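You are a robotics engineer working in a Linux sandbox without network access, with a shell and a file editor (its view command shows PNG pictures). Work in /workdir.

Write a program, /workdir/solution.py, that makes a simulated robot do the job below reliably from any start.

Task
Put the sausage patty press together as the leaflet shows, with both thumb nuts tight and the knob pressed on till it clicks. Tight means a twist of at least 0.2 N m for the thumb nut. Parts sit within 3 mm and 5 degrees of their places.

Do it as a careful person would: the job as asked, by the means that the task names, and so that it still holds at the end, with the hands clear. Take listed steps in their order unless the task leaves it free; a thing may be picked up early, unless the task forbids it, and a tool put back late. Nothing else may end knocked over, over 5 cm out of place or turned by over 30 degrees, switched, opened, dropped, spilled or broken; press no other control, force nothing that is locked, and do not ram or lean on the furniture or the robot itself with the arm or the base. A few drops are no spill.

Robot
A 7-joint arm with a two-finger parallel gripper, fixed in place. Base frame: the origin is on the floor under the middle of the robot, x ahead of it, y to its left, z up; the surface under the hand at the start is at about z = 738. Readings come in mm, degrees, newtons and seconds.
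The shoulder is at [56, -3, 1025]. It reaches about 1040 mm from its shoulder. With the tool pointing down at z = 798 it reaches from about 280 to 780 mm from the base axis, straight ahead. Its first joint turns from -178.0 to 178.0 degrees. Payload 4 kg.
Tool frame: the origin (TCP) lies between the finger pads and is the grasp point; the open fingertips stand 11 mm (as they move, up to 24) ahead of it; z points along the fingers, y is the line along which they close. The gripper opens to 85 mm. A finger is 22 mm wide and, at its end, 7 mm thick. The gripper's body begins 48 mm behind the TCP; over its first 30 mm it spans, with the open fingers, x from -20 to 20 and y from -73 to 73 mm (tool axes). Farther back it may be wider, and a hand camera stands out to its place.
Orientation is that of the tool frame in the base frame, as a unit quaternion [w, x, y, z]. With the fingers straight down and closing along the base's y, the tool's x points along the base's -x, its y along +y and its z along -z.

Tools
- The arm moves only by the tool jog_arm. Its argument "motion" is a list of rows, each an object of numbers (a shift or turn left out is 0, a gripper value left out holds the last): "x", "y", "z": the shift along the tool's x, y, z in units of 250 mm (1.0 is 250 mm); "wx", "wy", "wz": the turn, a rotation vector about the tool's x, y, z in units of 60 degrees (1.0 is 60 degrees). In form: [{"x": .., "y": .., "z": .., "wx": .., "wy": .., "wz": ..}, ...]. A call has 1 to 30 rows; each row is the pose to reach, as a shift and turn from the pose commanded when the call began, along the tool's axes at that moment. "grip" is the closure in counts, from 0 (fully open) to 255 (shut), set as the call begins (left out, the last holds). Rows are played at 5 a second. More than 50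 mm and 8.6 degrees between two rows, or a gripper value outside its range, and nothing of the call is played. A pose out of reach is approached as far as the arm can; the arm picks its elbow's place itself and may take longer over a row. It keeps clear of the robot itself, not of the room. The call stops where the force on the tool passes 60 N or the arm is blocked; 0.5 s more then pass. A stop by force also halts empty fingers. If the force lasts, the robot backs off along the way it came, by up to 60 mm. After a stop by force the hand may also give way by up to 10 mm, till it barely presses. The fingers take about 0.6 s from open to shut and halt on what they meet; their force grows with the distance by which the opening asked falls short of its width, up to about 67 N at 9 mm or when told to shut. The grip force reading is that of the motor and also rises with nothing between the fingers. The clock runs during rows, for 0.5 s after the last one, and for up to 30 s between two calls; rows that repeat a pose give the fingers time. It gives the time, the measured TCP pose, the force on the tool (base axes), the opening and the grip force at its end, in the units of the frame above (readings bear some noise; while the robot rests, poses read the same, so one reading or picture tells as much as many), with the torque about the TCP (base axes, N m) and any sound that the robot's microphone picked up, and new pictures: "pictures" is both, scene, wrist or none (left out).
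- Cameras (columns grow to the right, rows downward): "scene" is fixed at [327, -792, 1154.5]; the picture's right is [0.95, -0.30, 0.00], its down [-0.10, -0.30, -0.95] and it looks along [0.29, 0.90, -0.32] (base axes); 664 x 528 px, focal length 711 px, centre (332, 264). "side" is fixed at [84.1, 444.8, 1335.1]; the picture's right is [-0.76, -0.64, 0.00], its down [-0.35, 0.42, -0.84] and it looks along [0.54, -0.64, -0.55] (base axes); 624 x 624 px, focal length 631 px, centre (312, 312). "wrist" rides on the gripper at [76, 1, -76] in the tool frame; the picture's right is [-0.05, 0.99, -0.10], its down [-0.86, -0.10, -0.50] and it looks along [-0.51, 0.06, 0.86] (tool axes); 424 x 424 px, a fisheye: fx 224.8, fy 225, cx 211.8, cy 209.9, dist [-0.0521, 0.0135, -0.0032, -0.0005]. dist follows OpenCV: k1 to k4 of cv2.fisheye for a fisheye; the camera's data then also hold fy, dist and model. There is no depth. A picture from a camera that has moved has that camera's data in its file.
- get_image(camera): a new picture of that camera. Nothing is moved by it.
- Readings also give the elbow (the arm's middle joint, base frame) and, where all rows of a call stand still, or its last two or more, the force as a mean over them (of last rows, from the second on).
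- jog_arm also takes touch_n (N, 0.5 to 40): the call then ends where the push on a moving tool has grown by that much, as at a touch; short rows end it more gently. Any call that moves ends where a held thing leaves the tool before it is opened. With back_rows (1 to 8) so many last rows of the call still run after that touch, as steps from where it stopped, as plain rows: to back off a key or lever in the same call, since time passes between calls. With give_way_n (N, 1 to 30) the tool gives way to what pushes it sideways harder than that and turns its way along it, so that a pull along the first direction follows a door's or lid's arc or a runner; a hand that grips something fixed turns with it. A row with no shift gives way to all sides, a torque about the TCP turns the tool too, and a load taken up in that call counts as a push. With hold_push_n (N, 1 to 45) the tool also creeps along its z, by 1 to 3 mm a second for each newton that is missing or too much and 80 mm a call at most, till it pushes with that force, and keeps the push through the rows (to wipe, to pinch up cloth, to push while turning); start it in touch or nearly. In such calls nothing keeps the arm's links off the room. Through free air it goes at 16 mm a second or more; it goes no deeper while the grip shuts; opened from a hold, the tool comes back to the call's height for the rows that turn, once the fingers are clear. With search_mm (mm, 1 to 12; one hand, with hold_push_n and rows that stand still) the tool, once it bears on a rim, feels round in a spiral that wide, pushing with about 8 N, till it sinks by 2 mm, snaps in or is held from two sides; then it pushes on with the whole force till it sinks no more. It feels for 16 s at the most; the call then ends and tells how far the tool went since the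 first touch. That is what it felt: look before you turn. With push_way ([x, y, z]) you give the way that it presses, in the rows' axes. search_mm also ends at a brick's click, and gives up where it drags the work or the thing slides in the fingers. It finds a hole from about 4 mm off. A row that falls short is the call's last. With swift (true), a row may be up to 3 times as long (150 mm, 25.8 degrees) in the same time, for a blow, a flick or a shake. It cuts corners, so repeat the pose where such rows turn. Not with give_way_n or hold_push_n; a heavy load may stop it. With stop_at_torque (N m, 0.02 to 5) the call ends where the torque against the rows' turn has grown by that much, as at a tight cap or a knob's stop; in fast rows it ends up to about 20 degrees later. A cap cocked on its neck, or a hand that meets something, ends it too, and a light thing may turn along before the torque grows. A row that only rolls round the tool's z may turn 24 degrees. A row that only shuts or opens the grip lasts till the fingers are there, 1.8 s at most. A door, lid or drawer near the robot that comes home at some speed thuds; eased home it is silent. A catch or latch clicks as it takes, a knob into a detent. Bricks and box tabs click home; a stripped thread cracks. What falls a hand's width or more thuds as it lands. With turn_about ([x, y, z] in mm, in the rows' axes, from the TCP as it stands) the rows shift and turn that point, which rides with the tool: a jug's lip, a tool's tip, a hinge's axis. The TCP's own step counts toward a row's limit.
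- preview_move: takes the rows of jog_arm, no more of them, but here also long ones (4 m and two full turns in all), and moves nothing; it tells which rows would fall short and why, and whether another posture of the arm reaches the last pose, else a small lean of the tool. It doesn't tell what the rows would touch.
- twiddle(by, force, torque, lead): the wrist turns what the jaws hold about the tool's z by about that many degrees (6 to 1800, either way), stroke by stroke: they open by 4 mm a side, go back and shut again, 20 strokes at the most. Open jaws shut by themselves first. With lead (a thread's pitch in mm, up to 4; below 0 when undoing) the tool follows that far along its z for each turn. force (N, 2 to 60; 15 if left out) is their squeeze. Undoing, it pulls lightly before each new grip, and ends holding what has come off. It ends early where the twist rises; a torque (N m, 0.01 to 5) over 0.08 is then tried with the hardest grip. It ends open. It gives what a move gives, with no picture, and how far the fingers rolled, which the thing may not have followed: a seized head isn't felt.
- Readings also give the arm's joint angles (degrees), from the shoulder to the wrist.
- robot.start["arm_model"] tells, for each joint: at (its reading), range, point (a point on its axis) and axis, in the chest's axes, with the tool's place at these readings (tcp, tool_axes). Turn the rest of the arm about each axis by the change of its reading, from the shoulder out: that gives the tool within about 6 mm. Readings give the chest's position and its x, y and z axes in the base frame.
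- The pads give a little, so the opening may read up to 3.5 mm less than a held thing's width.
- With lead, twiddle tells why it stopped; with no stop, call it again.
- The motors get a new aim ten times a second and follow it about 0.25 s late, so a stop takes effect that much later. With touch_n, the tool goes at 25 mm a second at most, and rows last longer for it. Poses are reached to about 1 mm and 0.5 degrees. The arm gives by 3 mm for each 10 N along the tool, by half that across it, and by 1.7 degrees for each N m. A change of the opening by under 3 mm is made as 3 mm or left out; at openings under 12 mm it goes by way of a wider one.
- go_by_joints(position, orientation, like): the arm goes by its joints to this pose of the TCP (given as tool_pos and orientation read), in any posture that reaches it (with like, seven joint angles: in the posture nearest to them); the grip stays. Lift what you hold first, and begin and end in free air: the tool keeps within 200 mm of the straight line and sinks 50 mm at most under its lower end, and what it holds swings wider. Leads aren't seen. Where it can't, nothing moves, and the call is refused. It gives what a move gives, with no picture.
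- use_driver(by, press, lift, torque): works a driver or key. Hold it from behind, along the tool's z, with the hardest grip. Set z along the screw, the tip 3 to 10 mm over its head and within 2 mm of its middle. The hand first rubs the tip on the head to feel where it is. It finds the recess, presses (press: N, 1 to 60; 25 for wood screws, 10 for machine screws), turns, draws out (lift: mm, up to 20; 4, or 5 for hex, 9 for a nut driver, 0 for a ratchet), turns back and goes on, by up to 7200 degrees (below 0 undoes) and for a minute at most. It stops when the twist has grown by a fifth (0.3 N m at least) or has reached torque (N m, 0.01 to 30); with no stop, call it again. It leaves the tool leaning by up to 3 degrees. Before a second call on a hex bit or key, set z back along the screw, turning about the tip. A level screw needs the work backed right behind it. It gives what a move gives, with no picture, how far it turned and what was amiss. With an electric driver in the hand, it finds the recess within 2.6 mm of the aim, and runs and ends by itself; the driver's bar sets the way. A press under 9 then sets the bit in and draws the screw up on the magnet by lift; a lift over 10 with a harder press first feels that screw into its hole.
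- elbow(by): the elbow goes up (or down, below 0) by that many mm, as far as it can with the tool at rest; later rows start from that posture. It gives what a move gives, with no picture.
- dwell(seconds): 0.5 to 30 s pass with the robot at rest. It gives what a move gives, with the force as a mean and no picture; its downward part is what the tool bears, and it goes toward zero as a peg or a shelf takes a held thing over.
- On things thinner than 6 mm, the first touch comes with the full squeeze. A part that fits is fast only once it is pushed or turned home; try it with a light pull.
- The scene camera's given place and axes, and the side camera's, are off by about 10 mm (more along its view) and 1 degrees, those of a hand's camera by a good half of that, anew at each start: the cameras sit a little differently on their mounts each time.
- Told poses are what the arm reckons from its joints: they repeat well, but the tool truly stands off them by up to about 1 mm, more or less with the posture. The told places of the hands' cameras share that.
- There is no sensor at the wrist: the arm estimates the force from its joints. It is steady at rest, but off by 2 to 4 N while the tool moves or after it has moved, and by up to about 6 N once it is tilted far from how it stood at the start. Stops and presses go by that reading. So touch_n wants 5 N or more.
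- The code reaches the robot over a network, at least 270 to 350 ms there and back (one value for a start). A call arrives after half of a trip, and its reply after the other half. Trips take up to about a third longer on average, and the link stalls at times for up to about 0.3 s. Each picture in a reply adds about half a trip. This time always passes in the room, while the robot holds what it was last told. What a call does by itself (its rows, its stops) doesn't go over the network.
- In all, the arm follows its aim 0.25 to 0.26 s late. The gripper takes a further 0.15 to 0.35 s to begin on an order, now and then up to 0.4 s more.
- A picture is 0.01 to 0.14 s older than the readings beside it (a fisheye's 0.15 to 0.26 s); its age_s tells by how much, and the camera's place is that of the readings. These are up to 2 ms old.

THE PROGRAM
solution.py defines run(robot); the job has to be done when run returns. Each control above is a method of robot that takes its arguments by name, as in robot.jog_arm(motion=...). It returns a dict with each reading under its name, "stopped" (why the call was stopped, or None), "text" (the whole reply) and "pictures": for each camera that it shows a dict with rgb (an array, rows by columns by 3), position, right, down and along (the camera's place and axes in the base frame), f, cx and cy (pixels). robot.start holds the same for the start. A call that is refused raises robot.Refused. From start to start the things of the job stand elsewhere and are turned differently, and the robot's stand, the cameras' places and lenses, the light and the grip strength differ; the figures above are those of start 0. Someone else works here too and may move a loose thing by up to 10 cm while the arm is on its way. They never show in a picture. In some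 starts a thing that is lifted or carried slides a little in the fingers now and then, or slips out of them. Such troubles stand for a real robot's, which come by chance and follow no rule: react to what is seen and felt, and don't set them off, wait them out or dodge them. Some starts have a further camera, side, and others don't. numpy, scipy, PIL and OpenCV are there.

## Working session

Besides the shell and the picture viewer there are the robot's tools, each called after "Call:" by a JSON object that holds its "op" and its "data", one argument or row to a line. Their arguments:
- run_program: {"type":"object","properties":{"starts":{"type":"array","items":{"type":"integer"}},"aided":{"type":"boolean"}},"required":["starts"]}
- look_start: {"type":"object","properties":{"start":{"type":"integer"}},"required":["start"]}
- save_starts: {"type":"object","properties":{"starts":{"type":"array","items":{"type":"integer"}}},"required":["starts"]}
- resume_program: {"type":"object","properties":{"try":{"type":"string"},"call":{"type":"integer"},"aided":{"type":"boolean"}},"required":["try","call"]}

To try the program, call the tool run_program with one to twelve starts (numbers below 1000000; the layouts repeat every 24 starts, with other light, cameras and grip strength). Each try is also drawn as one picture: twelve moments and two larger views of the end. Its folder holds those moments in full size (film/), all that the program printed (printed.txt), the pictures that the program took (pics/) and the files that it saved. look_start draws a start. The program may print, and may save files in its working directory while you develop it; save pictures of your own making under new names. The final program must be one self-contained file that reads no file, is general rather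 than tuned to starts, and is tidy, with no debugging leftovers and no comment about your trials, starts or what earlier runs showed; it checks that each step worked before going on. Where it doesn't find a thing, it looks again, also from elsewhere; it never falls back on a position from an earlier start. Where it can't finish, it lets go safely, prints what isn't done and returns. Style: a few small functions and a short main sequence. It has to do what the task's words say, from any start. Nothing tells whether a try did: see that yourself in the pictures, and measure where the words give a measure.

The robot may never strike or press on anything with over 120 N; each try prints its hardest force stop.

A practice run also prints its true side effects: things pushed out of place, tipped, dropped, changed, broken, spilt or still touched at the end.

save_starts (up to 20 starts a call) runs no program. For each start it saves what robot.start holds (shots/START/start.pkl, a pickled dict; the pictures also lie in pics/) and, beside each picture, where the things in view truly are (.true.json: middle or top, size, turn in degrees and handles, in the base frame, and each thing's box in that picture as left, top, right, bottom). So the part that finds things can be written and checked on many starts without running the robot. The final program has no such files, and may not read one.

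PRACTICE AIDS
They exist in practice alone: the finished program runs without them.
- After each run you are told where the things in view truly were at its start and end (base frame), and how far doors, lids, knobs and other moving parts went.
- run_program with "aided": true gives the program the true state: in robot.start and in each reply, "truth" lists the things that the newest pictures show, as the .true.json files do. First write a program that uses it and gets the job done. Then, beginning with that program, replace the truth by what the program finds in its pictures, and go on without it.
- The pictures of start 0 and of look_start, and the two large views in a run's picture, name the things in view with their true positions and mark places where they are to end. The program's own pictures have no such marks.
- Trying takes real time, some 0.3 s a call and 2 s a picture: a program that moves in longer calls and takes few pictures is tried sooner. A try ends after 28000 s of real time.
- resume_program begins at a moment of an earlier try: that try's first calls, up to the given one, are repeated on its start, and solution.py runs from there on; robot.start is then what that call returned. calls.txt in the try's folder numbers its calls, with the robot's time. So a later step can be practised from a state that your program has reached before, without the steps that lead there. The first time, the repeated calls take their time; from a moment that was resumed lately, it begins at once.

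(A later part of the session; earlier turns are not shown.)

Call:
{"op": "run_program", "data": {
  "starts": [2,3,6,7,8,9,10,13,14,16,17,18],
  "aided": true
}}

```text
start 2: the program ran to its end; ended at 705 s after 356 calls; force stops 0; side effects: none; picture: runs/053_start2/film.png
truly, at the start (base frame, mm): press base middle [610.0, 183.0, 794.0], turned 8.0 degrees; grooved disc middle [804.0, 323.0, 749.0], turned -54.0 degrees; patty ring middle [577.0, 14.0, 760.0], turned 128.0 degrees; plunger middle [691.0, 373.0, 794.0], turned -56.0 degrees; cross bar middle [732.0, 50.0, 749.0], turned -37.0 degrees; thumb nut middle [604.0, 348.0, 750.0], turned -88.0 degrees; thumb nut middle [471.0, -6.0, 750.0], turned -131.0 degrees; press knob middle [480.0, 285.0, 759.0], turned -150.0 degrees; sausage patty middle [643.0, -110.0, 752.0], turned -156.0 degrees; biscuit bottom middle [641.0, -185.0, 753.0], turned 179.0 degrees; sausage patty middle [721.0, -111.0, 752.0], turned -86.0 degrees; biscuit bottom middle [720.0, -186.0, 753.0], turned -111.0 degrees; small sheet pan middle [721.0, -148.0, 746.0], turned -91.0 degrees
truly, at the end (base frame, mm): press base middle [610.0, 183.0, 794.0], turned 8.0 degrees; grooved disc middle [610.0, 183.0, 766.0], turned 25.0 degrees; patty ring middle [610.0, 182.0, 777.0], turned -92.0 degrees; plunger middle [691.0, 373.0, 794.0], turned -56.0 degrees; cross bar middle [732.0, 50.0, 749.0], turned -37.0 degrees; thumb nut middle [604.0, 348.0, 750.0], turned -88.0 degrees; thumb nut middle [471.0, -6.0, 750.0], turned -131.0 degrees; press knob middle [480.0, 285.0, 759.0], turned -150.0 degrees; sausage patty middle [643.0, -110.0, 752.0], turned -156.0 degrees; sausage patty middle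 [721.0, -111.0, 752.0], turned -86.0 degrees; leaflet middle [975.0, 158.0, 865.0], turned -101.0 degrees; sausage patty middle [800.0, -112.0, 752.0], turned -16.0 degrees; small sheet pan middle [721.0, -148.0, 746.0], turned -91.0 degrees; biscuit bottom middle [641.0, -185.0, 753.0], turned 179.0 degrees; biscuit bottom middle [720.0, -186.0, 753.0], turned -111.0 degrees
DROP patty ring [ 3. -2.]
DROP patty ring [2. 2.]
OK

start 3: the program ran to its end; ended at 1797 s after 856 calls; force stops 0; side effects: none; picture: runs/053_start3/film.png
truly, at the start (base frame, mm): press base middle [585.0, -101.0, 791.0], turned -119.0 degrees; grooved disc middle [478.0, -286.0, 747.0], turned -68.0 degrees; patty ring middle [747.0, 56.0, 757.0], turned 122.0 degrees; plunger middle [582.0, 82.0, 791.0], turned 169.0 degrees; cross bar middle [726.0, -164.0, 747.0], turned -121.0 degrees; thumb nut middle [447.0, -108.0, 748.0], turned -23.0 degrees; thumb nut middle [465.0, 143.0, 748.0], turned 18.0 degrees; press knob middle [629.0, -257.0, 757.0], turned 66.0 degrees
truly, at the end (base frame, mm): press base middle [585.0, -101.0, 791.0], turned -119.0 degrees; grooved disc middle [585.0, -100.0, 764.0], turned -112.0 degrees; patty ring middle [585.0, -100.0, 774.0], turned 167.0 degrees; plunger middle [585.0, -100.0, 821.0], turned 139.0 degrees; cross bar middle [585.0, -100.0, 823.0], turned -120.0 degrees; thumb nut middle [567.0, -131.0, 837.0], turned 14.0 degrees; thumb nut middle [465.0, 143.0, 748.0], turned 18.0 degrees; press knob middle [629.0, -257.0, 757.0], turned 66.0 degrees; freezer tray middle [540.0, -667.0, 748.0], turned -99.0 degrees; biscuit bottom middle [553.0, -409.0, 751.0], turned 162.0 degrees; biscuit bottom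 middle [629.0, -433.0, 751.0], turned -128.0 degrees; sausage patty middle [576.0, -337.0, 751.0], turned -173.0 degrees; small sheet pan middle [641.0, -398.0, 744.0], turned -108.0 degrees; sausage patty middle [652.0, -362.0, 751.0], turned -103.0 degrees; tray cover middle [706.0, -684.0, 787.0], turned -93.0 degrees; biscuit bottom middle [706.0, -458.0, 751.0], turned -58.0 degrees
DROP first thumb nut [ 6. 18.]
NOT DONE the first thumb nut could not be put on

start 6: the program ran to its end; ended at 1546 s after 716 calls; force stops 0; side effects: none; picture: runs/053_start6/film.png
truly, at the start (base frame, mm): press base middle [658.0, 270.0, 801.0], turned 157.0 degrees; grooved disc middle [777.0, 29.0, 756.0], turned 64.0 degrees; patty ring middle [522.0, -105.0, 767.0], turned 111.0 degrees; plunger middle [660.0, 370.0, 801.0], turned 23.0 degrees; cross bar middle [660.0, 49.0, 756.0], turned -39.0 degrees; thumb nut middle [559.0, 428.0, 757.0], turned -100.0 degrees; thumb nut middle [537.0, 116.0, 757.0], turned -2.0 degrees; press knob middle [491.0, 311.0, 766.0], turned -14.0 degrees; sausage patty middle [673.0, -122.0, 760.0], turned 179.0 degrees; biscuit bottom middle [640.0, -191.0, 761.0], turned 154.0 degrees
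truly, at the end (base frame, mm): press base middle [658.0, 270.0, 801.0], turned 157.0 degrees; grooved disc middle [659.0, 270.0, 773.0], turned 42.0 degrees; patty ring middle [660.0, 270.0, 784.0], turned 85.0 degrees; plunger middle [660.0, 270.0, 830.0], turned -1.0 degrees; cross bar middle [659.0, 270.0, 832.0], turned -23.0 degrees; thumb nut middle [559.0, 428.0, 757.0], turned -100.0 degrees; thumb nut middle [687.0, 254.0, 847.0], turned 6.0 degrees; press knob middle [491.0, 311.0, 766.0], turned -14.0 degrees; leaflet middle [966.0, 197.0, 875.0], turned -88.0 degrees; sausage patty middle [673.0, -122.0, 760.0], turned 179.0 degrees
DROP first thumb nut [-32.   7.]
NOT DONE the first thumb nut could not be put on

start 7: the program ran to its end; ended at 1118 s after 515 calls; force stops 0; side effects: none; picture: runs/053_start7/film.png
truly, at the start (base frame, mm): press base middle [552.0, 323.0, 797.0], turned 45.0 degrees; grooved disc middle [670.0, 60.0, 751.0], turned -112.0 degrees; patty ring middle [735.0, 101.0, 762.0], turned -119.0 degrees; plunger middle [729.0, 404.0, 797.0], turned -163.0 degrees; cross bar middle [472.0, 148.0, 752.0], turned -105.0 degrees; thumb nut middle [783.0, 248.0, 753.0], turned -105.0 degrees; thumb nut middle [690.0, 170.0, 753.0], turned 148.0 degrees; press knob middle [506.0, 518.0, 762.0], turned 85.0 degrees
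truly, at the end (base frame, mm): press base middle [552.0, 323.0, 797.0], turned 45.0 degrees; grooved disc middle [552.0, 323.0, 768.0], turned -37.0 degrees; patty ring middle [552.0, 323.0, 779.0], turned -121.0 degrees; plunger middle [552.0, 323.0, 827.0], turned -177.0 degrees; cross bar middle [472.0, 148.0, 752.0], turned -105.0 degrees; thumb nut middle [783.0, 248.0, 753.0], turned -105.0 degrees; thumb nut middle [690.0, 170.0, 753.0], turned 148.0 degrees; press knob middle [506.0, 518.0, 762.0], turned 85.0 degrees; leaflet middle [918.0, 222.0, 869.0], turned -92.0 degrees
DROP plunger [ 8. 15.]
DROP plunger [-1.  3.]
NOT DONE the plunger could not be put on

start 8: the program ran to its end; ended at 511 s after 253 calls; force stops 0; side effects: none; picture: runs/053_start8/film.png
truly, at the start (base frame, mm): press base middle [623.0, 203.0, 798.0], turned -89.0 degrees; grooved disc middle [748.0, 144.0, 754.0], turned -155.0 degrees; patty ring middle [486.0, 330.0, 764.0], turned -125.0 degrees; plunger middle [490.0, 537.0, 798.0], turned -11.0 degrees; cross bar middle [679.0, 380.0, 754.0], turned -100.0 degrees; thumb nut middle [497.0, 190.0, 755.0], turned 7.0 degrees; thumb nut middle [568.0, 457.0, 755.0], turned -169.0 degrees; press knob middle [595.0, 545.0, 764.0], turned 90.0 degrees; sausage patty middle [568.0, -13.0, 757.0], turned -165.0 degrees; sausage patty middle [647.0, -27.0, 757.0], turned -95.0 degrees
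truly, at the end (base frame, mm): press base middle [623.0, 203.0, 798.0], turned -89.0 degrees; grooved disc middle [623.0, 204.0, 770.0], turned 160.0 degrees; patty ring middle [623.0, 204.0, 781.0], turned -124.0 degrees; plunger middle [623.0, 204.0, 826.0], turned 171.0 degrees; cross bar middle [679.0, 380.0, 754.0], turned -100.0 degrees; thumb nut middle [497.0, 190.0, 755.0], turned 7.0 degrees; thumb nut middle [568.0, 457.0, 755.0], turned -169.0 degrees; press knob middle [595.0, 545.0, 764.0], turned 90.0 degrees; sausage patty middle [568.0, -13.0, 757.0], turned -165.0 degrees; leaflet middle [891.0, 304.0, 871.0], turned -86.0 degrees; sausage patty middle [647.0, -27.0, 757.0], turned -95.0 degrees; sausage patty middle [726.0, -41.0, 757.0], turned -25.0 degrees; small sheet pan middle [640.0, -65.0, 751.0], turned -100.0 degrees; biscuit bottom middle [554.0, -89.0, 759.0], turned 170.0 degrees; biscuit bottom middle [633.0, -103.0, 759.0], turned -120.0 degrees; biscuit bottom middle [713.0, -117.0, 759.0], turned -50.0 degrees
DROP plunger [1. 2.]
DROP plunger [-0. -1.]
OK

start 9: the program ran to its end; ended at 494 s after 234 calls; force stops 0; side effects: none; picture: runs/053_start9/film.png
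truly, at the start (base frame, mm): press base middle [623.0, 188.0, 794.0], turned 152.0 degrees; grooved disc middle [528.0, 385.0, 750.0], turned 121.0 degrees; patty ring middle [616.0, 81.0, 761.0], turned 87.0 degrees; plunger middle [636.0, 388.0, 794.0], turned -134.0 degrees; cross bar middle [782.0, 60.0, 750.0], turned 123.0 degrees; thumb nut middle [695.0, 40.0, 751.0], turned -135.0 degrees; thumb nut middle [748.0, 3.0, 751.0], turned -43.0 degrees; press knob middle [776.0, 251.0, 760.0], turned -53.0 degrees
truly, at the end (base frame, mm): press base middle [623.0, 188.0, 794.0], turned 152.0 degrees; grooved disc middle [623.0, 187.0, 767.0], turned -162.0 degrees; patty ring middle [622.0, 187.0, 777.0], turned -147.0 degrees; plunger middle [623.0, 187.0, 822.0], turned 39.0 degrees; cross bar middle [782.0, 60.0, 750.0], turned 123.0 degrees; thumb nut middle [695.0, 40.0, 751.0], turned -135.0 degrees; thumb nut middle [748.0, 3.0, 751.0], turned -43.0 degrees; press knob middle [776.0, 251.0, 760.0], turned -53.0 degrees
DROP plunger [-27. -19.]
DROP plunger [-2.  1.]
OK

start 10: the program ran to its end; ended at 264 s after 123 calls; force stops 0; side effects: none; picture: runs/053_start10/film.png
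truly, at the start (base frame, mm): press base middle [654.0, 353.0, 786.0], turned 170.0 degrees; grooved disc middle [532.0, 559.0, 741.0], turned 75.0 degrees; patty ring middle [455.0, 286.0, 752.0], turned -69.0 degrees; plunger middle [409.0, 521.0, 786.0], turned 78.0 degrees; cross bar middle [671.0, 527.0, 741.0], turned 104.0 degrees; thumb nut middle [716.0, 197.0, 742.0], turned -159.0 degrees; thumb nut middle [572.0, 104.0, 742.0], turned -82.0 degrees; press knob middle [640.0, 179.0, 751.0], turned 16.0 degrees; sausage patty middle [558.0, -1.0, 745.0], turned -131.0 degrees
truly, at the end (base frame, mm): press base middle [622.0, 337.0, 786.0], turned 169.0 degrees; grooved disc middle [622.0, 336.0, 758.0], turned 35.0 degrees; patty ring middle [622.0, 336.0, 769.0], turned -96.0 degrees; plunger middle [409.0, 521.0, 786.0], turned 78.0 degrees; cross bar middle [671.0, 527.0, 741.0], turned 104.0 degrees; thumb nut middle [716.0, 197.0, 742.0], turned -159.0 degrees; thumb nut middle [572.0, 104.0, 742.0], turned -82.0 degrees; press knob middle [640.0, 179.0, 751.0], turned 16.0 degrees; leaflet middle [880.0, 369.0, 866.0], turned -84.0 degrees; sausage patty middle [707.0, 67.0, 745.0], turned 9.0 degrees; sausage patty middle [633.0, 33.0, 745.0], turned -61.0 degrees; sausage patty middle [558.0, -1.0, 745.0], turned -131.0 degrees; small sheet pan middle [648.0, -1.0, 738.0], turned -66.0 degrees; biscuit bottom middle [738.0, -1.0, 745.0], turned -16.0 degrees; biscuit bottom middle [664.0, -35.0, 745.0], turned -86.0 degrees; biscuit bottom middle [589.0, -69.0, 745.0], turned -156.0 degrees
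DROP patty ring [ 1. -1.]
OK

start 13: the program ran to its end; ended at 1785 s after 776 calls; force stops 0; side effects: press knob on the floor; picture: runs/053_start13/film.png
truly, at the start (base frame, mm): press base middle [490.0, -12.0, 784.0], turned -53.0 degrees; grooved disc middle [552.0, 193.0, 738.0], turned -45.0 degrees; patty ring middle [752.0, -15.0, 749.0], turned -87.0 degrees; plunger middle [583.0, 331.0, 784.0], turned -142.0 degrees; cross bar middle [674.0, 94.0, 739.0], turned -168.0 degrees; thumb nut middle [696.0, 308.0, 740.0], turned -61.0 degrees; thumb nut middle [635.0, 225.0, 740.0], turned 62.0 degrees; press knob middle [749.0, 248.0, 749.0], turned -7.0 degrees; biscuit bottom middle [569.0, -271.0, 743.0], turned -160.0 degrees; sausage patty middle [543.0, -200.0, 743.0], turned -135.0 degrees; freezer tray middle [565.0, -466.0, 739.0], turned -43.0 degrees; biscuit bottom middle [645.0, -244.0, 743.0], turned -90.0 degrees; small sheet pan middle [633.0, -208.0, 736.0], turned -70.0 degrees; sausage patty middle [620.0, -173.0, 743.0], turned -65.0 degrees; tray cover middle [756.0, -422.0, 777.0], turned -80.0 degrees; biscuit bottom middle [722.0, -216.0, 743.0], turned -20.0 degrees
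truly, at the end (base frame, mm): press base middle [490.0, -12.0, 784.0], turned -53.0 degrees; grooved disc middle [490.0, -12.0, 756.0], turned -69.0 degrees; patty ring middle [490.0, -11.0, 767.0], turned -140.0 degrees; plunger middle [490.0, -12.0, 815.0], turned 166.0 degrees; cross bar middle [490.0, -12.0, 817.0], turned 127.0 degrees; thumb nut middle [525.0, -59.0, 837.0], turned 157.0 degrees; thumb nut middle [455.0, 34.0, 837.0], turned 38.0 degrees; press knob middle [447.0, 80.0, 9.0], turned 148.0 degrees; sausage patty middle [543.0, -200.0, 743.0], turned -135.0 degrees; sausage patty middle [620.0, -173.0, 743.0], turned -65.0 degrees; sausage patty middle [696.0, -145.0, 743.0], turned 5.0 degrees; small sheet pan middle [633.0, -208.0, 736.0], turned -70.0 degrees; biscuit bottom middle [569.0, -271.0, 743.0], turned -160.0 degrees; biscuit bottom middle [645.0, -244.0, 743.0], turned -90.0 degrees; biscuit bottom middle [722.0, -216.0, 743.0], turned -20.0 degrees
DROP knob [ 11. -31.]
NOT DONE the knob could not be put on

start 14: the program ran to its end; ended at 262 s after 123 calls; force stops 0; side effects: none; picture: runs/053_start14/film.png
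truly, at the start (base frame, mm): press base middle [691.0, 215.0, 798.0], turned -8.0 degrees; grooved disc middle [750.0, 80.0, 751.0], turned -87.0 degrees; patty ring middle [496.0, -59.0, 762.0], turned -93.0 degrees; plunger middle [576.0, 347.0, 798.0], turned -154.0 degrees; cross bar middle [465.0, 106.0, 751.0], turned 61.0 degrees; thumb nut middle [607.0, 432.0, 752.0], turned 174.0 degrees; thumb nut middle [566.0, 188.0, 752.0], turned 95.0 degrees; press knob middle [684.0, 434.0, 762.0], turned 34.0 degrees
truly, at the end (base frame, mm): press base middle [671.0, 209.0, 798.0], turned -9.0 degrees; grooved disc middle [670.0, 209.0, 769.0], turned 160.0 degrees; patty ring middle [670.0, 209.0, 780.0], turned -78.0 degrees; plunger middle [576.0, 347.0, 798.0], turned -154.0 degrees; cross bar middle [465.0, 106.0, 751.0], turned 61.0 degrees; thumb nut middle [607.0, 432.0, 752.0], turned 174.0 degrees; thumb nut middle [566.0, 188.0, 752.0], turned 95.0 degrees; press knob middle [684.0, 434.0, 762.0], turned 34.0 degrees; leaflet middle [909.0, 272.0, 872.0], turned -82.0 degrees; sausage patty middle [702.0, -51.0, 755.0], turned -67.0 degrees; sausage patty middle [626.0, -76.0, 755.0], turned -137.0 degrees; sausage patty middle [777.0, -26.0, 755.0], turned 3.0 degrees; small sheet pan middle [714.0, -88.0, 748.0], turned -72.0 degrees; biscuit bottom middle [726.0, -125.0, 755.0], turned -92.0 degrees; biscuit bottom middle [651.0, -149.0, 755.0], turned -162.0 degrees; biscuit bottom middle [802.0, -100.0, 755.0], turned -22.0 degrees
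DROP patty ring [-1.  1.]
OK

start 16: the program ran to its end; ended at 1163 s after 580 calls; force stops 0; side effects: press knob on the floor; picture: runs/053_start16/film.png
truly, at the start (base frame, mm): press base middle [638.0, -178.0, 795.0], turned -86.0 degrees; grooved disc middle [592.0, -409.0, 751.0], turned -76.0 degrees; patty ring middle [738.0, -2.0, 762.0], turned 138.0 degrees; plunger middle [735.0, -153.0, 795.0], turned -70.0 degrees; cross bar middle [759.0, -300.0, 751.0], turned 119.0 degrees; thumb nut middle [530.0, -110.0, 752.0], turned 72.0 degrees; thumb nut middle [480.0, -431.0, 752.0], turned -25.0 degrees; press knob middle [576.0, -327.0, 761.0], turned -161.0 degrees
truly, at the end (base frame, mm): press base middle [638.0, -178.0, 795.0], turned -85.0 degrees; grooved disc middle [638.0, -179.0, 768.0], turned 153.0 degrees; patty ring middle [639.0, -179.0, 779.0], turned 128.0 degrees; plunger middle [639.0, -178.0, 825.0], turned -65.0 degrees; cross bar middle [639.0, -178.0, 827.0], turned 95.0 degrees; thumb nut middle [643.0, -235.0, 847.0], turned 92.0 degrees; thumb nut middle [634.0, -122.0, 847.0], turned -95.0 degrees; press knob middle [-4006.0, -367.0, 23.0], turned -86.0 degrees
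DROP knob [-47.  15.]
NOT DONE the knob could not be put on

start 17: the program ran to its end; ended at 405 s after 203 calls; force stops 0; side effects: press bridge was dropped, not set down; picture: runs/053_start17/film.png
truly, at the start (base frame, mm): press base middle [636.0, 249.0, 783.0], turned -99.0 degrees; grooved disc middle [819.0, 85.0, 739.0], turned 72.0 degrees; patty ring middle [472.0, 79.0, 750.0], turned 99.0 degrees; plunger middle [768.0, 282.0, 783.0], turned 13.0 degrees; cross bar middle [639.0, 84.0, 740.0], turned 0.0 degrees; thumb nut middle [738.0, 201.0, 741.0], turned 94.0 degrees; thumb nut middle [544.0, 266.0, 741.0], turned -90.0 degrees; press knob middle [450.0, 298.0, 750.0], turned -62.0 degrees; biscuit bottom middle [595.0, -133.0, 744.0], turned 171.0 degrees; biscuit bottom middle [673.0, -145.0, 744.0], turned -119.0 degrees; freezer tray middle [600.0, -400.0, 741.0], turned -85.0 degrees; sausage patty middle [607.0, -60.0, 744.0], turned -164.0 degrees; small sheet pan middle [679.0, -109.0, 737.0], turned -99.0 degrees; sausage patty middle [685.0, -72.0, 744.0], turned -94.0 degrees; biscuit bottom middle [750.0, -158.0, 744.0], turned -49.0 degrees; tray cover middle [775.0, -365.0, 781.0], turned -95.0 degrees
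truly, at the end (base frame, mm): press base middle [636.0, 249.0, 783.0], turned -99.0 degrees; grooved disc middle [637.0, 249.0, 756.0], turned 138.0 degrees; patty ring middle [637.0, 250.0, 767.0], turned 120.0 degrees; plunger middle [637.0, 250.0, 812.0], turned 5.0 degrees; cross bar middle [636.0, 249.0, 814.0], turned 82.0 degrees; thumb nut middle [739.0, 200.0, 741.0], turned 92.0 degrees; thumb nut middle [473.0, 301.0, 741.0], turned -82.0 degrees; press knob middle [447.0, 298.0, 751.0], turned -61.0 degrees; leaflet middle [966.0, 218.0, 857.0], turned -90.0 degrees; sausage patty middle [607.0, -60.0, 744.0], turned -164.0 degrees; sausage patty middle [685.0, -72.0, 744.0], turned -94.0 degrees; sausage patty middle [762.0, -85.0, 744.0], turned -24.0 degrees; small sheet pan middle [679.0, -109.0, 737.0], turned -99.0 degrees; biscuit bottom middle [595.0, -133.0, 744.0], turned 171.0 degrees
DROP cross bar [ 0. -1.]
DROP cross bar [  1. -63.]
OK

start 18: the program ran to its end; ended at 391 s after 194 calls; force stops 0; side effects: none; picture: runs/053_start18/film.png
truly, at the start (base frame, mm): press base middle [603.0, 271.0, 800.0], turned -104.0 degrees; grooved disc middle [659.0, 400.0, 754.0], turned 120.0 degrees; patty ring middle [490.0, 365.0, 765.0], turned 179.0 degrees; plunger middle [723.0, 541.0, 800.0], turned -4.0 degrees; cross bar middle [715.0, 191.0, 755.0], turned -77.0 degrees; thumb nut middle [591.0, 405.0, 756.0], turned -5.0 degrees; thumb nut middle [504.0, 90.0, 756.0], turned -171.0 degrees; press knob middle [470.0, 189.0, 765.0], turned 47.0 degrees; biscuit bottom middle [564.0, -61.0, 759.0], turned 163.0 degrees; biscuit bottom middle [638.0, -84.0, 759.0], turned -127.0 degrees; sausage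 patty middle [586.0, 10.0, 759.0], turned -172.0 degrees; small sheet pan middle [649.0, -48.0, 752.0], turned -107.0 degrees; sausage patty middle [660.0, -13.0, 759.0], turned -102.0 degrees; biscuit bottom middle [712.0, -106.0, 759.0], turned -57.0 degrees
truly, at the end (base frame, mm): press base middle [603.0, 271.0, 800.0], turned -104.0 degrees; grooved disc middle [602.0, 271.0, 772.0], turned 122.0 degrees; patty ring middle [602.0, 271.0, 783.0], turned -132.0 degrees; plunger middle [723.0, 541.0, 800.0], turned -4.0 degrees; cross bar middle [715.0, 191.0, 755.0], turned -77.0 degrees; thumb nut middle [591.0, 405.0, 756.0], turned -5.0 degrees; thumb nut middle [504.0, 90.0, 756.0], turned -171.0 degrees; press knob middle [470.0, 189.0, 765.0], turned 47.0 degrees; leaflet middle [895.0, 253.0, 873.0], turned -86.0 degrees; sausage patty middle [586.0, 10.0, 759.0], turned -172.0 degrees; sausage patty middle [660.0, -13.0, 759.0], turned -102.0 degrees; small sheet pan middle [649.0, -48.0, 752.0], turned -107.0 degrees; biscuit bottom middle [564.0, -61.0, 759.0], turned 163.0 degrees; sausage patty middle [734.0, -36.0, 759.0], turned -32.0 degrees; biscuit bottom middle [638.0, -84.0, 759.0], turned -127.0 degrees; biscuit bottom middle [712.0, -106.0, 759.0], turned -57.0 degrees
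DROP patty ring [-4.  1.]
DROP patty ring [54. 20.]
OK
```

```bash
cd /workdir/dev; ls; cat build.sh; wc -l p*.py
```

```text
a.png
build.sh
cal.pkl
cal0.pkl
ds.py
e.py
e1.py
exp_drop.py
exp_flip.py
exp_nut.py
exp_nut0.py
exp_resume.py
exp_state.py
grips.pkl
harness.py
lg.sh
lib0.py
m_scene0.png
m_scene1.png
m_side0.png
m_side1.png
m_wrist0.png
m_wrist1.png
mkres.sh
mont.py
o1.txt
o2.txt
p1_model.py
p2_vision.py
p3_find.py
p4_arm.py
p5_plan.py
p6_job.py
p6_job.v036
rep.py
s_.py
t1.py
t10.py
t11.py
t12.py
t13.py
t14.py
t15.py
t16.py
t17.py
t18.py
t19.py
t2.py
t20.py
t21.py
t22.py
t23.py
t24.py
t25.py
t26.py
t27.py
t28.py
t29.py
t3.py
t30.py
t31.py
t32.py
t33.py
t34.py
t35.py
t36.py
t37.py
t38.sh
t4.py
t5.py
t6.py
t7.py
t8.py
t9.py
tab.py
tab2.py
#!/bin/bash
# build.sh [extra files appended, e.g. harness.py]
cd /workdir/dev; cat p[0-9]_*.py "$@" > ../solution.py; python3 -c "exec(open('../solution.py').read())" && wc -l ../solution.py
  212 p1_model.py
  184 p2_vision.py
  165 p3_find.py
  119 p4_arm.py
  119 p5_plan.py
  374 p6_job.py
 1173 total
```

```bash
cd /workdir/dev; cat p6_job.py
```

```text
# ---------------------------------------------------------------- the job

SNUG, TIGHT, AMPLY_TIGHT = 0.06, 0.24, 0.42
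THREAD_PITCH, STROKE = 1.25, 8
UPRIGHT_REACH = 695
SPIRAL = [moved(turn(z=42.5 + 137.5 * k), (0.9 * k ** 0.5, 0, 0)) for k in range(10)]


class Job:
    def __init__(self, robot):
        self.arm, self.scene = Arm(robot), Scene()
        self.held = self.in_hand = None
        self.sweep_lines = cycle((540, 590, 490))

    # ---- moving about

    def lifted(self, tool):
        """The pose straight above this one at which the hand and its load pass over everything."""
        points = hand_corners(self.arm.opening)
        if self.held:
            points = np.vstack([points, moved(self.in_hand, self.scene.scale * self.held.shape.points)])
        tops = [part.hull(self.scene)[:, 2].max() for part in self.scene.others(self.held)]
        rise = max(tops + [self.scene.table + STUD_TOP]) + 18 - moved(tool, points)[:, 2].min()
        return within_reach(shift(z=max(rise, 0)) @ tool)

    def rise(self):
        self.arm.move(self.lifted(self.arm.aim), step=25)

    def hover(self, tool):
        """Goes over a pose; if the arm falls short, it tries once more from a fresh posture."""
        try:
            self.arm.move(self.lifted(tool), step=30 if self.held else 45)
        except OutOfReach:
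            self.arm.unfold()
            self.arm.move(self.lifted(tool), step=30)

    def release(self, back=0):
        """Opens the fingers a little, draws them back by that much and rises."""
        if self.held:
            self.held.pose = self.arm.pose @ self.in_hand
        self.arm.grip(self.arm.opening + FINGER_PLAY - 3)
        self.held = None
        if back:
            self.arm.move(self.arm.aim @ shift(z=-back), step=4)
        self.rise()

    # ---- looking

    def look_from(self, tools):
        views = []
        for tool in tools:
            self.hover(tool)
            views.append(self.arm.look())
        return views

    def sweep(self):
        """Pictures of the whole table, each time from another line across it."""
        x = next(self.sweep_lines)
        return self.look_from(within_reach(hand_pose((x, y, 1010), 0, 22)) for y in range(-320, 481, 200))

    def look_round(self, target, height):
        stations = ((-110, 15), (0, 0), (110, 0), (0, 28))
        tools = [viewpoint(self.scene, target, roll, pitch, height) for roll, pitch in stations]
        return self.look_from(tool for tool in tools if strain(tool) <= min(map(strain, tools)) + 20)

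    def survey(self):
        """Finds the base, calibrates the camera on it and finds the other parts."""
        self.arm.unfold()
        self.arm.grip(85)
        scene = self.scene = Scene()
        base, views = scene.base, self.sweep()
        for base.pose, _ in likely_poses(scene, views, base, (600, 50, scene.table), 600)[:1]:
            scene.calibrate(best_views(scene, views, base), [base], (10, 8, 5, 3, 2))
            views += self.look_round(origin(base.pose), 165)
            scene.calibrate(views, [base], (14, 10, 6, 3, 2, 1.5))
        if base.pose is None or scene.support(views, base)[0] < 0.55:
            raise Trouble("the base was not found")
        identify(scene, views, scene.parts[1:])
        scene.calibrate(views, scene.others(), (8, 6, 4, 3, 2, 1.5))
        points = np.vstack([SHOULDER] + [part.hull(scene) for part in scene.others()])
        scene.free = ConvexHull(points[:, :2]).equations
        for part in scene.parts:
            if part.pose is None:
                part.pose = base.pose
                self.search(part)

    def look_closer(self, part, views, radius):
        """Goes to the three best sightings round the part's last place; gives whether it was found at one of them."""
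        scene, last, visited = self.scene, part.middle(self.scene), []
        found = stray_sightings(scene, views, part, last, radius)
        for _, spot, _ in sorted(found, key=lambda seen: norm(seen[1] - last) / 600 - seen[0]):
            if len(visited) < 3 and all(norm(spot - other) > 40 for other in visited):
                visited.append(spot)
                close = self.look_round(spot, 120)
                poses = [pose for rating, _, pose in stray_sightings(scene, close, part, spot, 40)
                         if rating > part.shape.convincing]
                if poses:
                    likeliest(scene, close, part, poses)
                    return True
        return False

    def search(self, part):
        """Finds a part that is not where it was, however it lies: first near there, then on the whole table."""
        if not self.held:
            self.arm.grip(85)
        views = self.look_from(viewpoint(self.scene, part.middle(self.scene), roll, 15, 220) for roll in (-60, 60))
        if not (self.look_closer(part, views, 150) or self.look_closer(part, views + self.sweep(), 450)):
            raise Trouble(f"the {part.name} is nowhere to be seen")

    def search_base(self):
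        """Finds the base anew. Its ends look alike, so it is taken to have turned by the lesser angle."""
        base, last = self.scene.base, self.scene.base.pose
        self.search(base)
        if base.pose[:3, 0] @ last[:3, 0] < 0:
            base.pose = base.pose @ turn(z=180)
        self.scene.restack()

    def follow_base(self, view):
        """Updates the place of the base and of what sits on it."""
        if settle(self.scene, [view], self.scene.base, 6) < BORNE_OUT:
            self.rise()
            self.search_base()
            raise Trouble("the base was not where it had been")
        self.scene.restack()

    def follow_held(self, view):
        """Updates how the held part sits in the fingers."""
        scene, part = self.scene, self.held
        if abs(view.opening - part.width(scene)) > 5:
            raise Trouble(f"the {part.name} is not between the fingers")
        part.pose = expected = view.tool @ self.in_hand
        drops = np.outer(np.arange(0, 12, 0.5), (0, 0, -1))
        votes = scene.support([view], part, drops) + 0.1 * (drops[:, 2] == 0)
        if settle(scene, [view], part, 6, (0,)) < votes.max() + 0.03:
            part.pose = shift(*drops[votes.argmax()]) @ expected
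        self.in_hand = inverse(view.tool) @ part.pose
        if votes[0] < DOUBTFUL or norm(origin(part.pose - expected)) > 2.7:
            raise Trouble(f"the {part.name} has slid in the fingers")

    # ---- handling

    def pick(self, part):
        scene, arm, shunned = self.scene, self.arm, []
        for _ in range(5):
            hold, width = inverse(part.pose) @ plan_pick(scene, part, shunned), part.width(scene)
            arm.grip(85)
            self.hover(part.pose @ hold)
            if settle(scene, [arm.look()], part, 6) < BORNE_OUT:
                self.search(part)
                continue
            tool = part.pose @ hold
            arm.grip(width + FINGER_PLAY)
            if not arm.move(tool, step=6, touch_n=8):
                arm.grip(0)
                if abs(arm.opening - width) < 4:
                    view = arm.look()
                    likeliest(scene, [view], part, part.either_way_up(scene))
                    self.held, self.in_hand = part, inverse(view.tool) @ part.pose
                    self.rise()
                    return self.follow_held(arm.look())
                arm.grip(width + FINGER_PLAY)
            shunned.append(tool)
            self.rise()
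        raise Trouble(f"the {part.name} could not be gripped")

    def set_down(self):
        """Puts the held part on a free spot of the table."""
        self.held.pose = self.arm.pose @ self.in_hand
        tool = plan_set_down(self.scene, self.held, self.in_hand)
        self.hover(tool)
        if not self.arm.move(shift(z=10) @ tool, step=6, touch_n=8):
            self.arm.move(shift(z=-10) @ tool, step=2, touch_n=7)
        self.release(back=30)

    def insert(self):
        """Lowers the held part to its seat, if this grip allows it. If it meets a rim, it is tried a little aside."""
        scene, arm, part = self.scene, self.arm, self.held
        room = Room(scene, part, arm.opening + FINGER_PLAY)

        def tool(yaw, x=0, y=0, z=0):
            return shift(x, y, z) @ scene.seat(part) @ turn(z=yaw) @ inverse(self.in_hand)

        def check():
            view = arm.look()
            self.follow_held(view)
            self.follow_base(view)

        yaw = min(yaws(part), key=lambda angle: room.cost(tool(angle)))
        if not part.upright() or room.cost(tool(yaw)) > 90 or abs(tool(yaw)[2, 1]) > 0.03:
            return
        self.hover(tool(yaw))
        check()
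        for x, y, _ in SPIRAL:
            arm.move(tool(yaw, z=part.entry + 8), step=12)
            check()
            arm.move(tool(yaw, x, y, part.entry + 4), step=4)
            arm.move(tool(yaw, x, y, -6), step=2.5, touch_n=7)
            if (arm.pose @ self.in_hand - scene.seat(part))[2, 3] < min(0.45 * part.entry, 6.5):
                self.release()
                part.pose = scene.seat(part)
                if settle(scene, [arm.look()], part, 3) < DOUBTFUL:
                    raise Trouble(f"the {part.name} is not seen on its seat")
                part.pose = scene.seat(part)
                return
            arm.move(shift(z=5) @ arm.aim, step=5)
        raise Trouble(f"the {part.name} does not go onto its seat")

    def let_go(self):
        """Frees the hand; what it still holds is put down on the table."""
        if self.held:
            self.rise()
            self.arm.grip(0)
            if self.arm.opening > 5:
                return self.set_down()
        self.release()

    # ---- the steps

    def draw_nearer(self):
        """Slides the base by its far post toward the robot, if the upright hand would not reach that post."""
        scene, arm = self.scene, self.arm
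        posts = moved(scene.base.pose, scene.scale * np.array([(-POST_X, 0, 60), (POST_X, 0, 60)]))
        distance, post = max(zip(norm((posts - SHOULDER)[:, :2], axis=1), posts), key=lambda pair: pair[0])
        if distance < UPRIGHT_REACH + 5:
            return
        tool = within_reach(hand_pose(post, bearing(post)))
        pull = shift(*moved(turn(z=bearing(post)), (UPRIGHT_REACH - distance, 0, 0)))
        arm.grip(40)
        self.hover(tool)
        self.follow_base(arm.look())
        if arm.move(tool, step=6, touch_n=8):
            raise Trouble("the hand did not get down to the post")
        arm.grip(0)
        arm.move(pull @ tool, step=3, touch_n=30)
        self.release()
        self.search_base()

    def put_on(self, part):
        """Brings a part to its seat. One that slips, or cannot go on as it is held, is sought and taken anew."""
        scene = self.scene
        for attempt in range(14):
            try:
                if attempt:
                    self.let_go()
                    self.search(part)
                if not scene.seated(part):
                    self.pick(part)
                    self.insert()
                if not self.held:
                    return scene.stack.append(part)
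            except Trouble as trouble:
                print(f"Trying again: {trouble}.")
        raise Trouble(f"the {part.name} could not be put on")

    def straddle(self, tool):
        self.arm.grip(42)
        if self.arm.move(tool, step=5, touch_n=8):
            raise Trouble("the hand did not get down to the nut")

    def run_down(self, tool):
        """Spins the nut at this pose of the tool down its stud till it is snug."""
        for _ in range(6):
            self.straddle(tool)
            stopped = self.arm.call("twiddle", by=720, force=15, torque=SNUG, lead=THREAD_PITCH)
            if self.arm.opening < 20:
                raise Trouble("the nut is not between the fingers")
            if "twist" in stopped:
                return
        raise Trouble("the nut does not run down")

    def wrench(self, tool):
        """Turns the snug nut on by one stroke, pressing the base to the table; gives the torque that this took."""
        arm = self.arm
        self.straddle(shift(z=-2) @ tool)
        arm.grip(0)
        arm.play([arm.aim] * 7 + [arm.aim @ turn(z=k + 1) for k in range(STROKE)], hold_push_n=15)
        loaded = arm.reply["wrist_torque"][2]
        arm.grip(42)
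        return loaded - arm.reply["wrist_torque"][2]

    def base_swing(self, nut):
        """Finds how far the base has swung round this nut."""
        scene, before = self.scene, self.scene.base.pose
        self.rise()
        settle(scene, [self.arm.look()], scene.base, 8, range(-180, 180, 2), nut)
        return abs(twist(inverse(before) @ scene.base.pose)[5])

    def tighten(self, nut):
        """Runs a nut down and turns it on till it holds the torque, or takes the pressed base round with it.

        Each stroke begins where the last one ended, so that pads which slip come to bear on a flat of the nut.
        """
        scene, torque = self.scene, 0
        hold = inverse(nut.pose) @ shift(z=-4.5) @ Room(scene, nut, 45).best(grasps(scene, nut, 0))
        self.hover(nut.pose @ hold)
        self.follow_base(self.arm.look())
        self.run_down(nut.pose @ hold)
        self.base_swing(nut)
        for count, enough in enumerate([AMPLY_TIGHT] * 4 + [TIGHT] * 4):
            torque = max(torque, self.wrench(nut.pose @ hold @ turn(z=(count - 2) * STROKE)))
            if self.base_swing(nut) > 3.5 or torque > enough:
                nut.seat = (*nut.seat[:2], BAR_TOP)
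                return scene.restack()
        raise Trouble(f"the {nut.name} did not come tight")

    def press(self, knob):
        """Pushes on the knob with the shut fingertips, harder and harder, till it clicks."""
        scene, arm = self.scene, self.arm

        def tool():
            top = moved(knob.pose, (0, 0, scene.scale * KNOB.height + tip_length(0) + 5))
            return within_reach(hand_pose(top, bearing(top)))

        arm.grip(0)
        self.hover(tool())
        self.follow_base(arm.look())
        arm.move(tool(), step=5)
        arm.move(shift(z=-12) @ tool(), step=2.5, touch_n=7)
        for force in (20, 30, 38, 45, 45):
            arm.play([arm.aim] * 8, hold_push_n=force)
            if arm.clicked:
                break
        self.rise()
        if not arm.clicked:
            raise Trouble("the knob did not click")

    def inspect(self):
        """Checks in new pictures that the parts still sit at their places, but for the two inside the ring."""
        scene = self.scene
        self.arm.grip(85)
        views = self.look_round(scene.base.middle(scene), 220)
        settle(scene, views, scene.base, 6)
        for part in scene.stack:
            hidden = part.shape in (DISC, PLUNGER)
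            if not hidden and (settle(scene, views, part, 3) < BORNE_OUT or not scene.seated(part)):
                raise Trouble(f"the {part.name} is not seen at its place")

    def persist(self, step, *parts):
        """Runs a step, and twice more if need be."""
        for _ in range(2):
            try:
                return step(*parts)
            except Trouble as trouble:
                print(f"Trying again: {trouble}.")
                self.let_go()
        step(*parts)

    def withdraw(self):
        try:
            self.let_go()
            self.arm.move(within_reach(shift(z=60) @ self.arm.aim))
        except Trouble as trouble:
            print(f"The hand is not clear: {trouble}.")


def run(robot):
    job = Job(robot)
    try:
        job.persist(job.survey)
        job.persist(job.draw_nearer)
        for part in job.scene.parts[1:]:
            job.put_on(part)
            if part.shape is NUT:
                job.persist(job.tighten, part)
            if part.shape is KNOB:
                job.persist(job.press, part)
        job.persist(job.inspect)
        print("The press is put together: both nuts are tight and the knob has clicked.")
    except Trouble as trouble:
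        loose = [part.name for part in job.scene.parts[1:] if part not in job.scene.stack]
        print(f"Not done: {trouble}. Parts not on the press: {', '.join(loose) or 'none'}.")
    job.withdraw()
```

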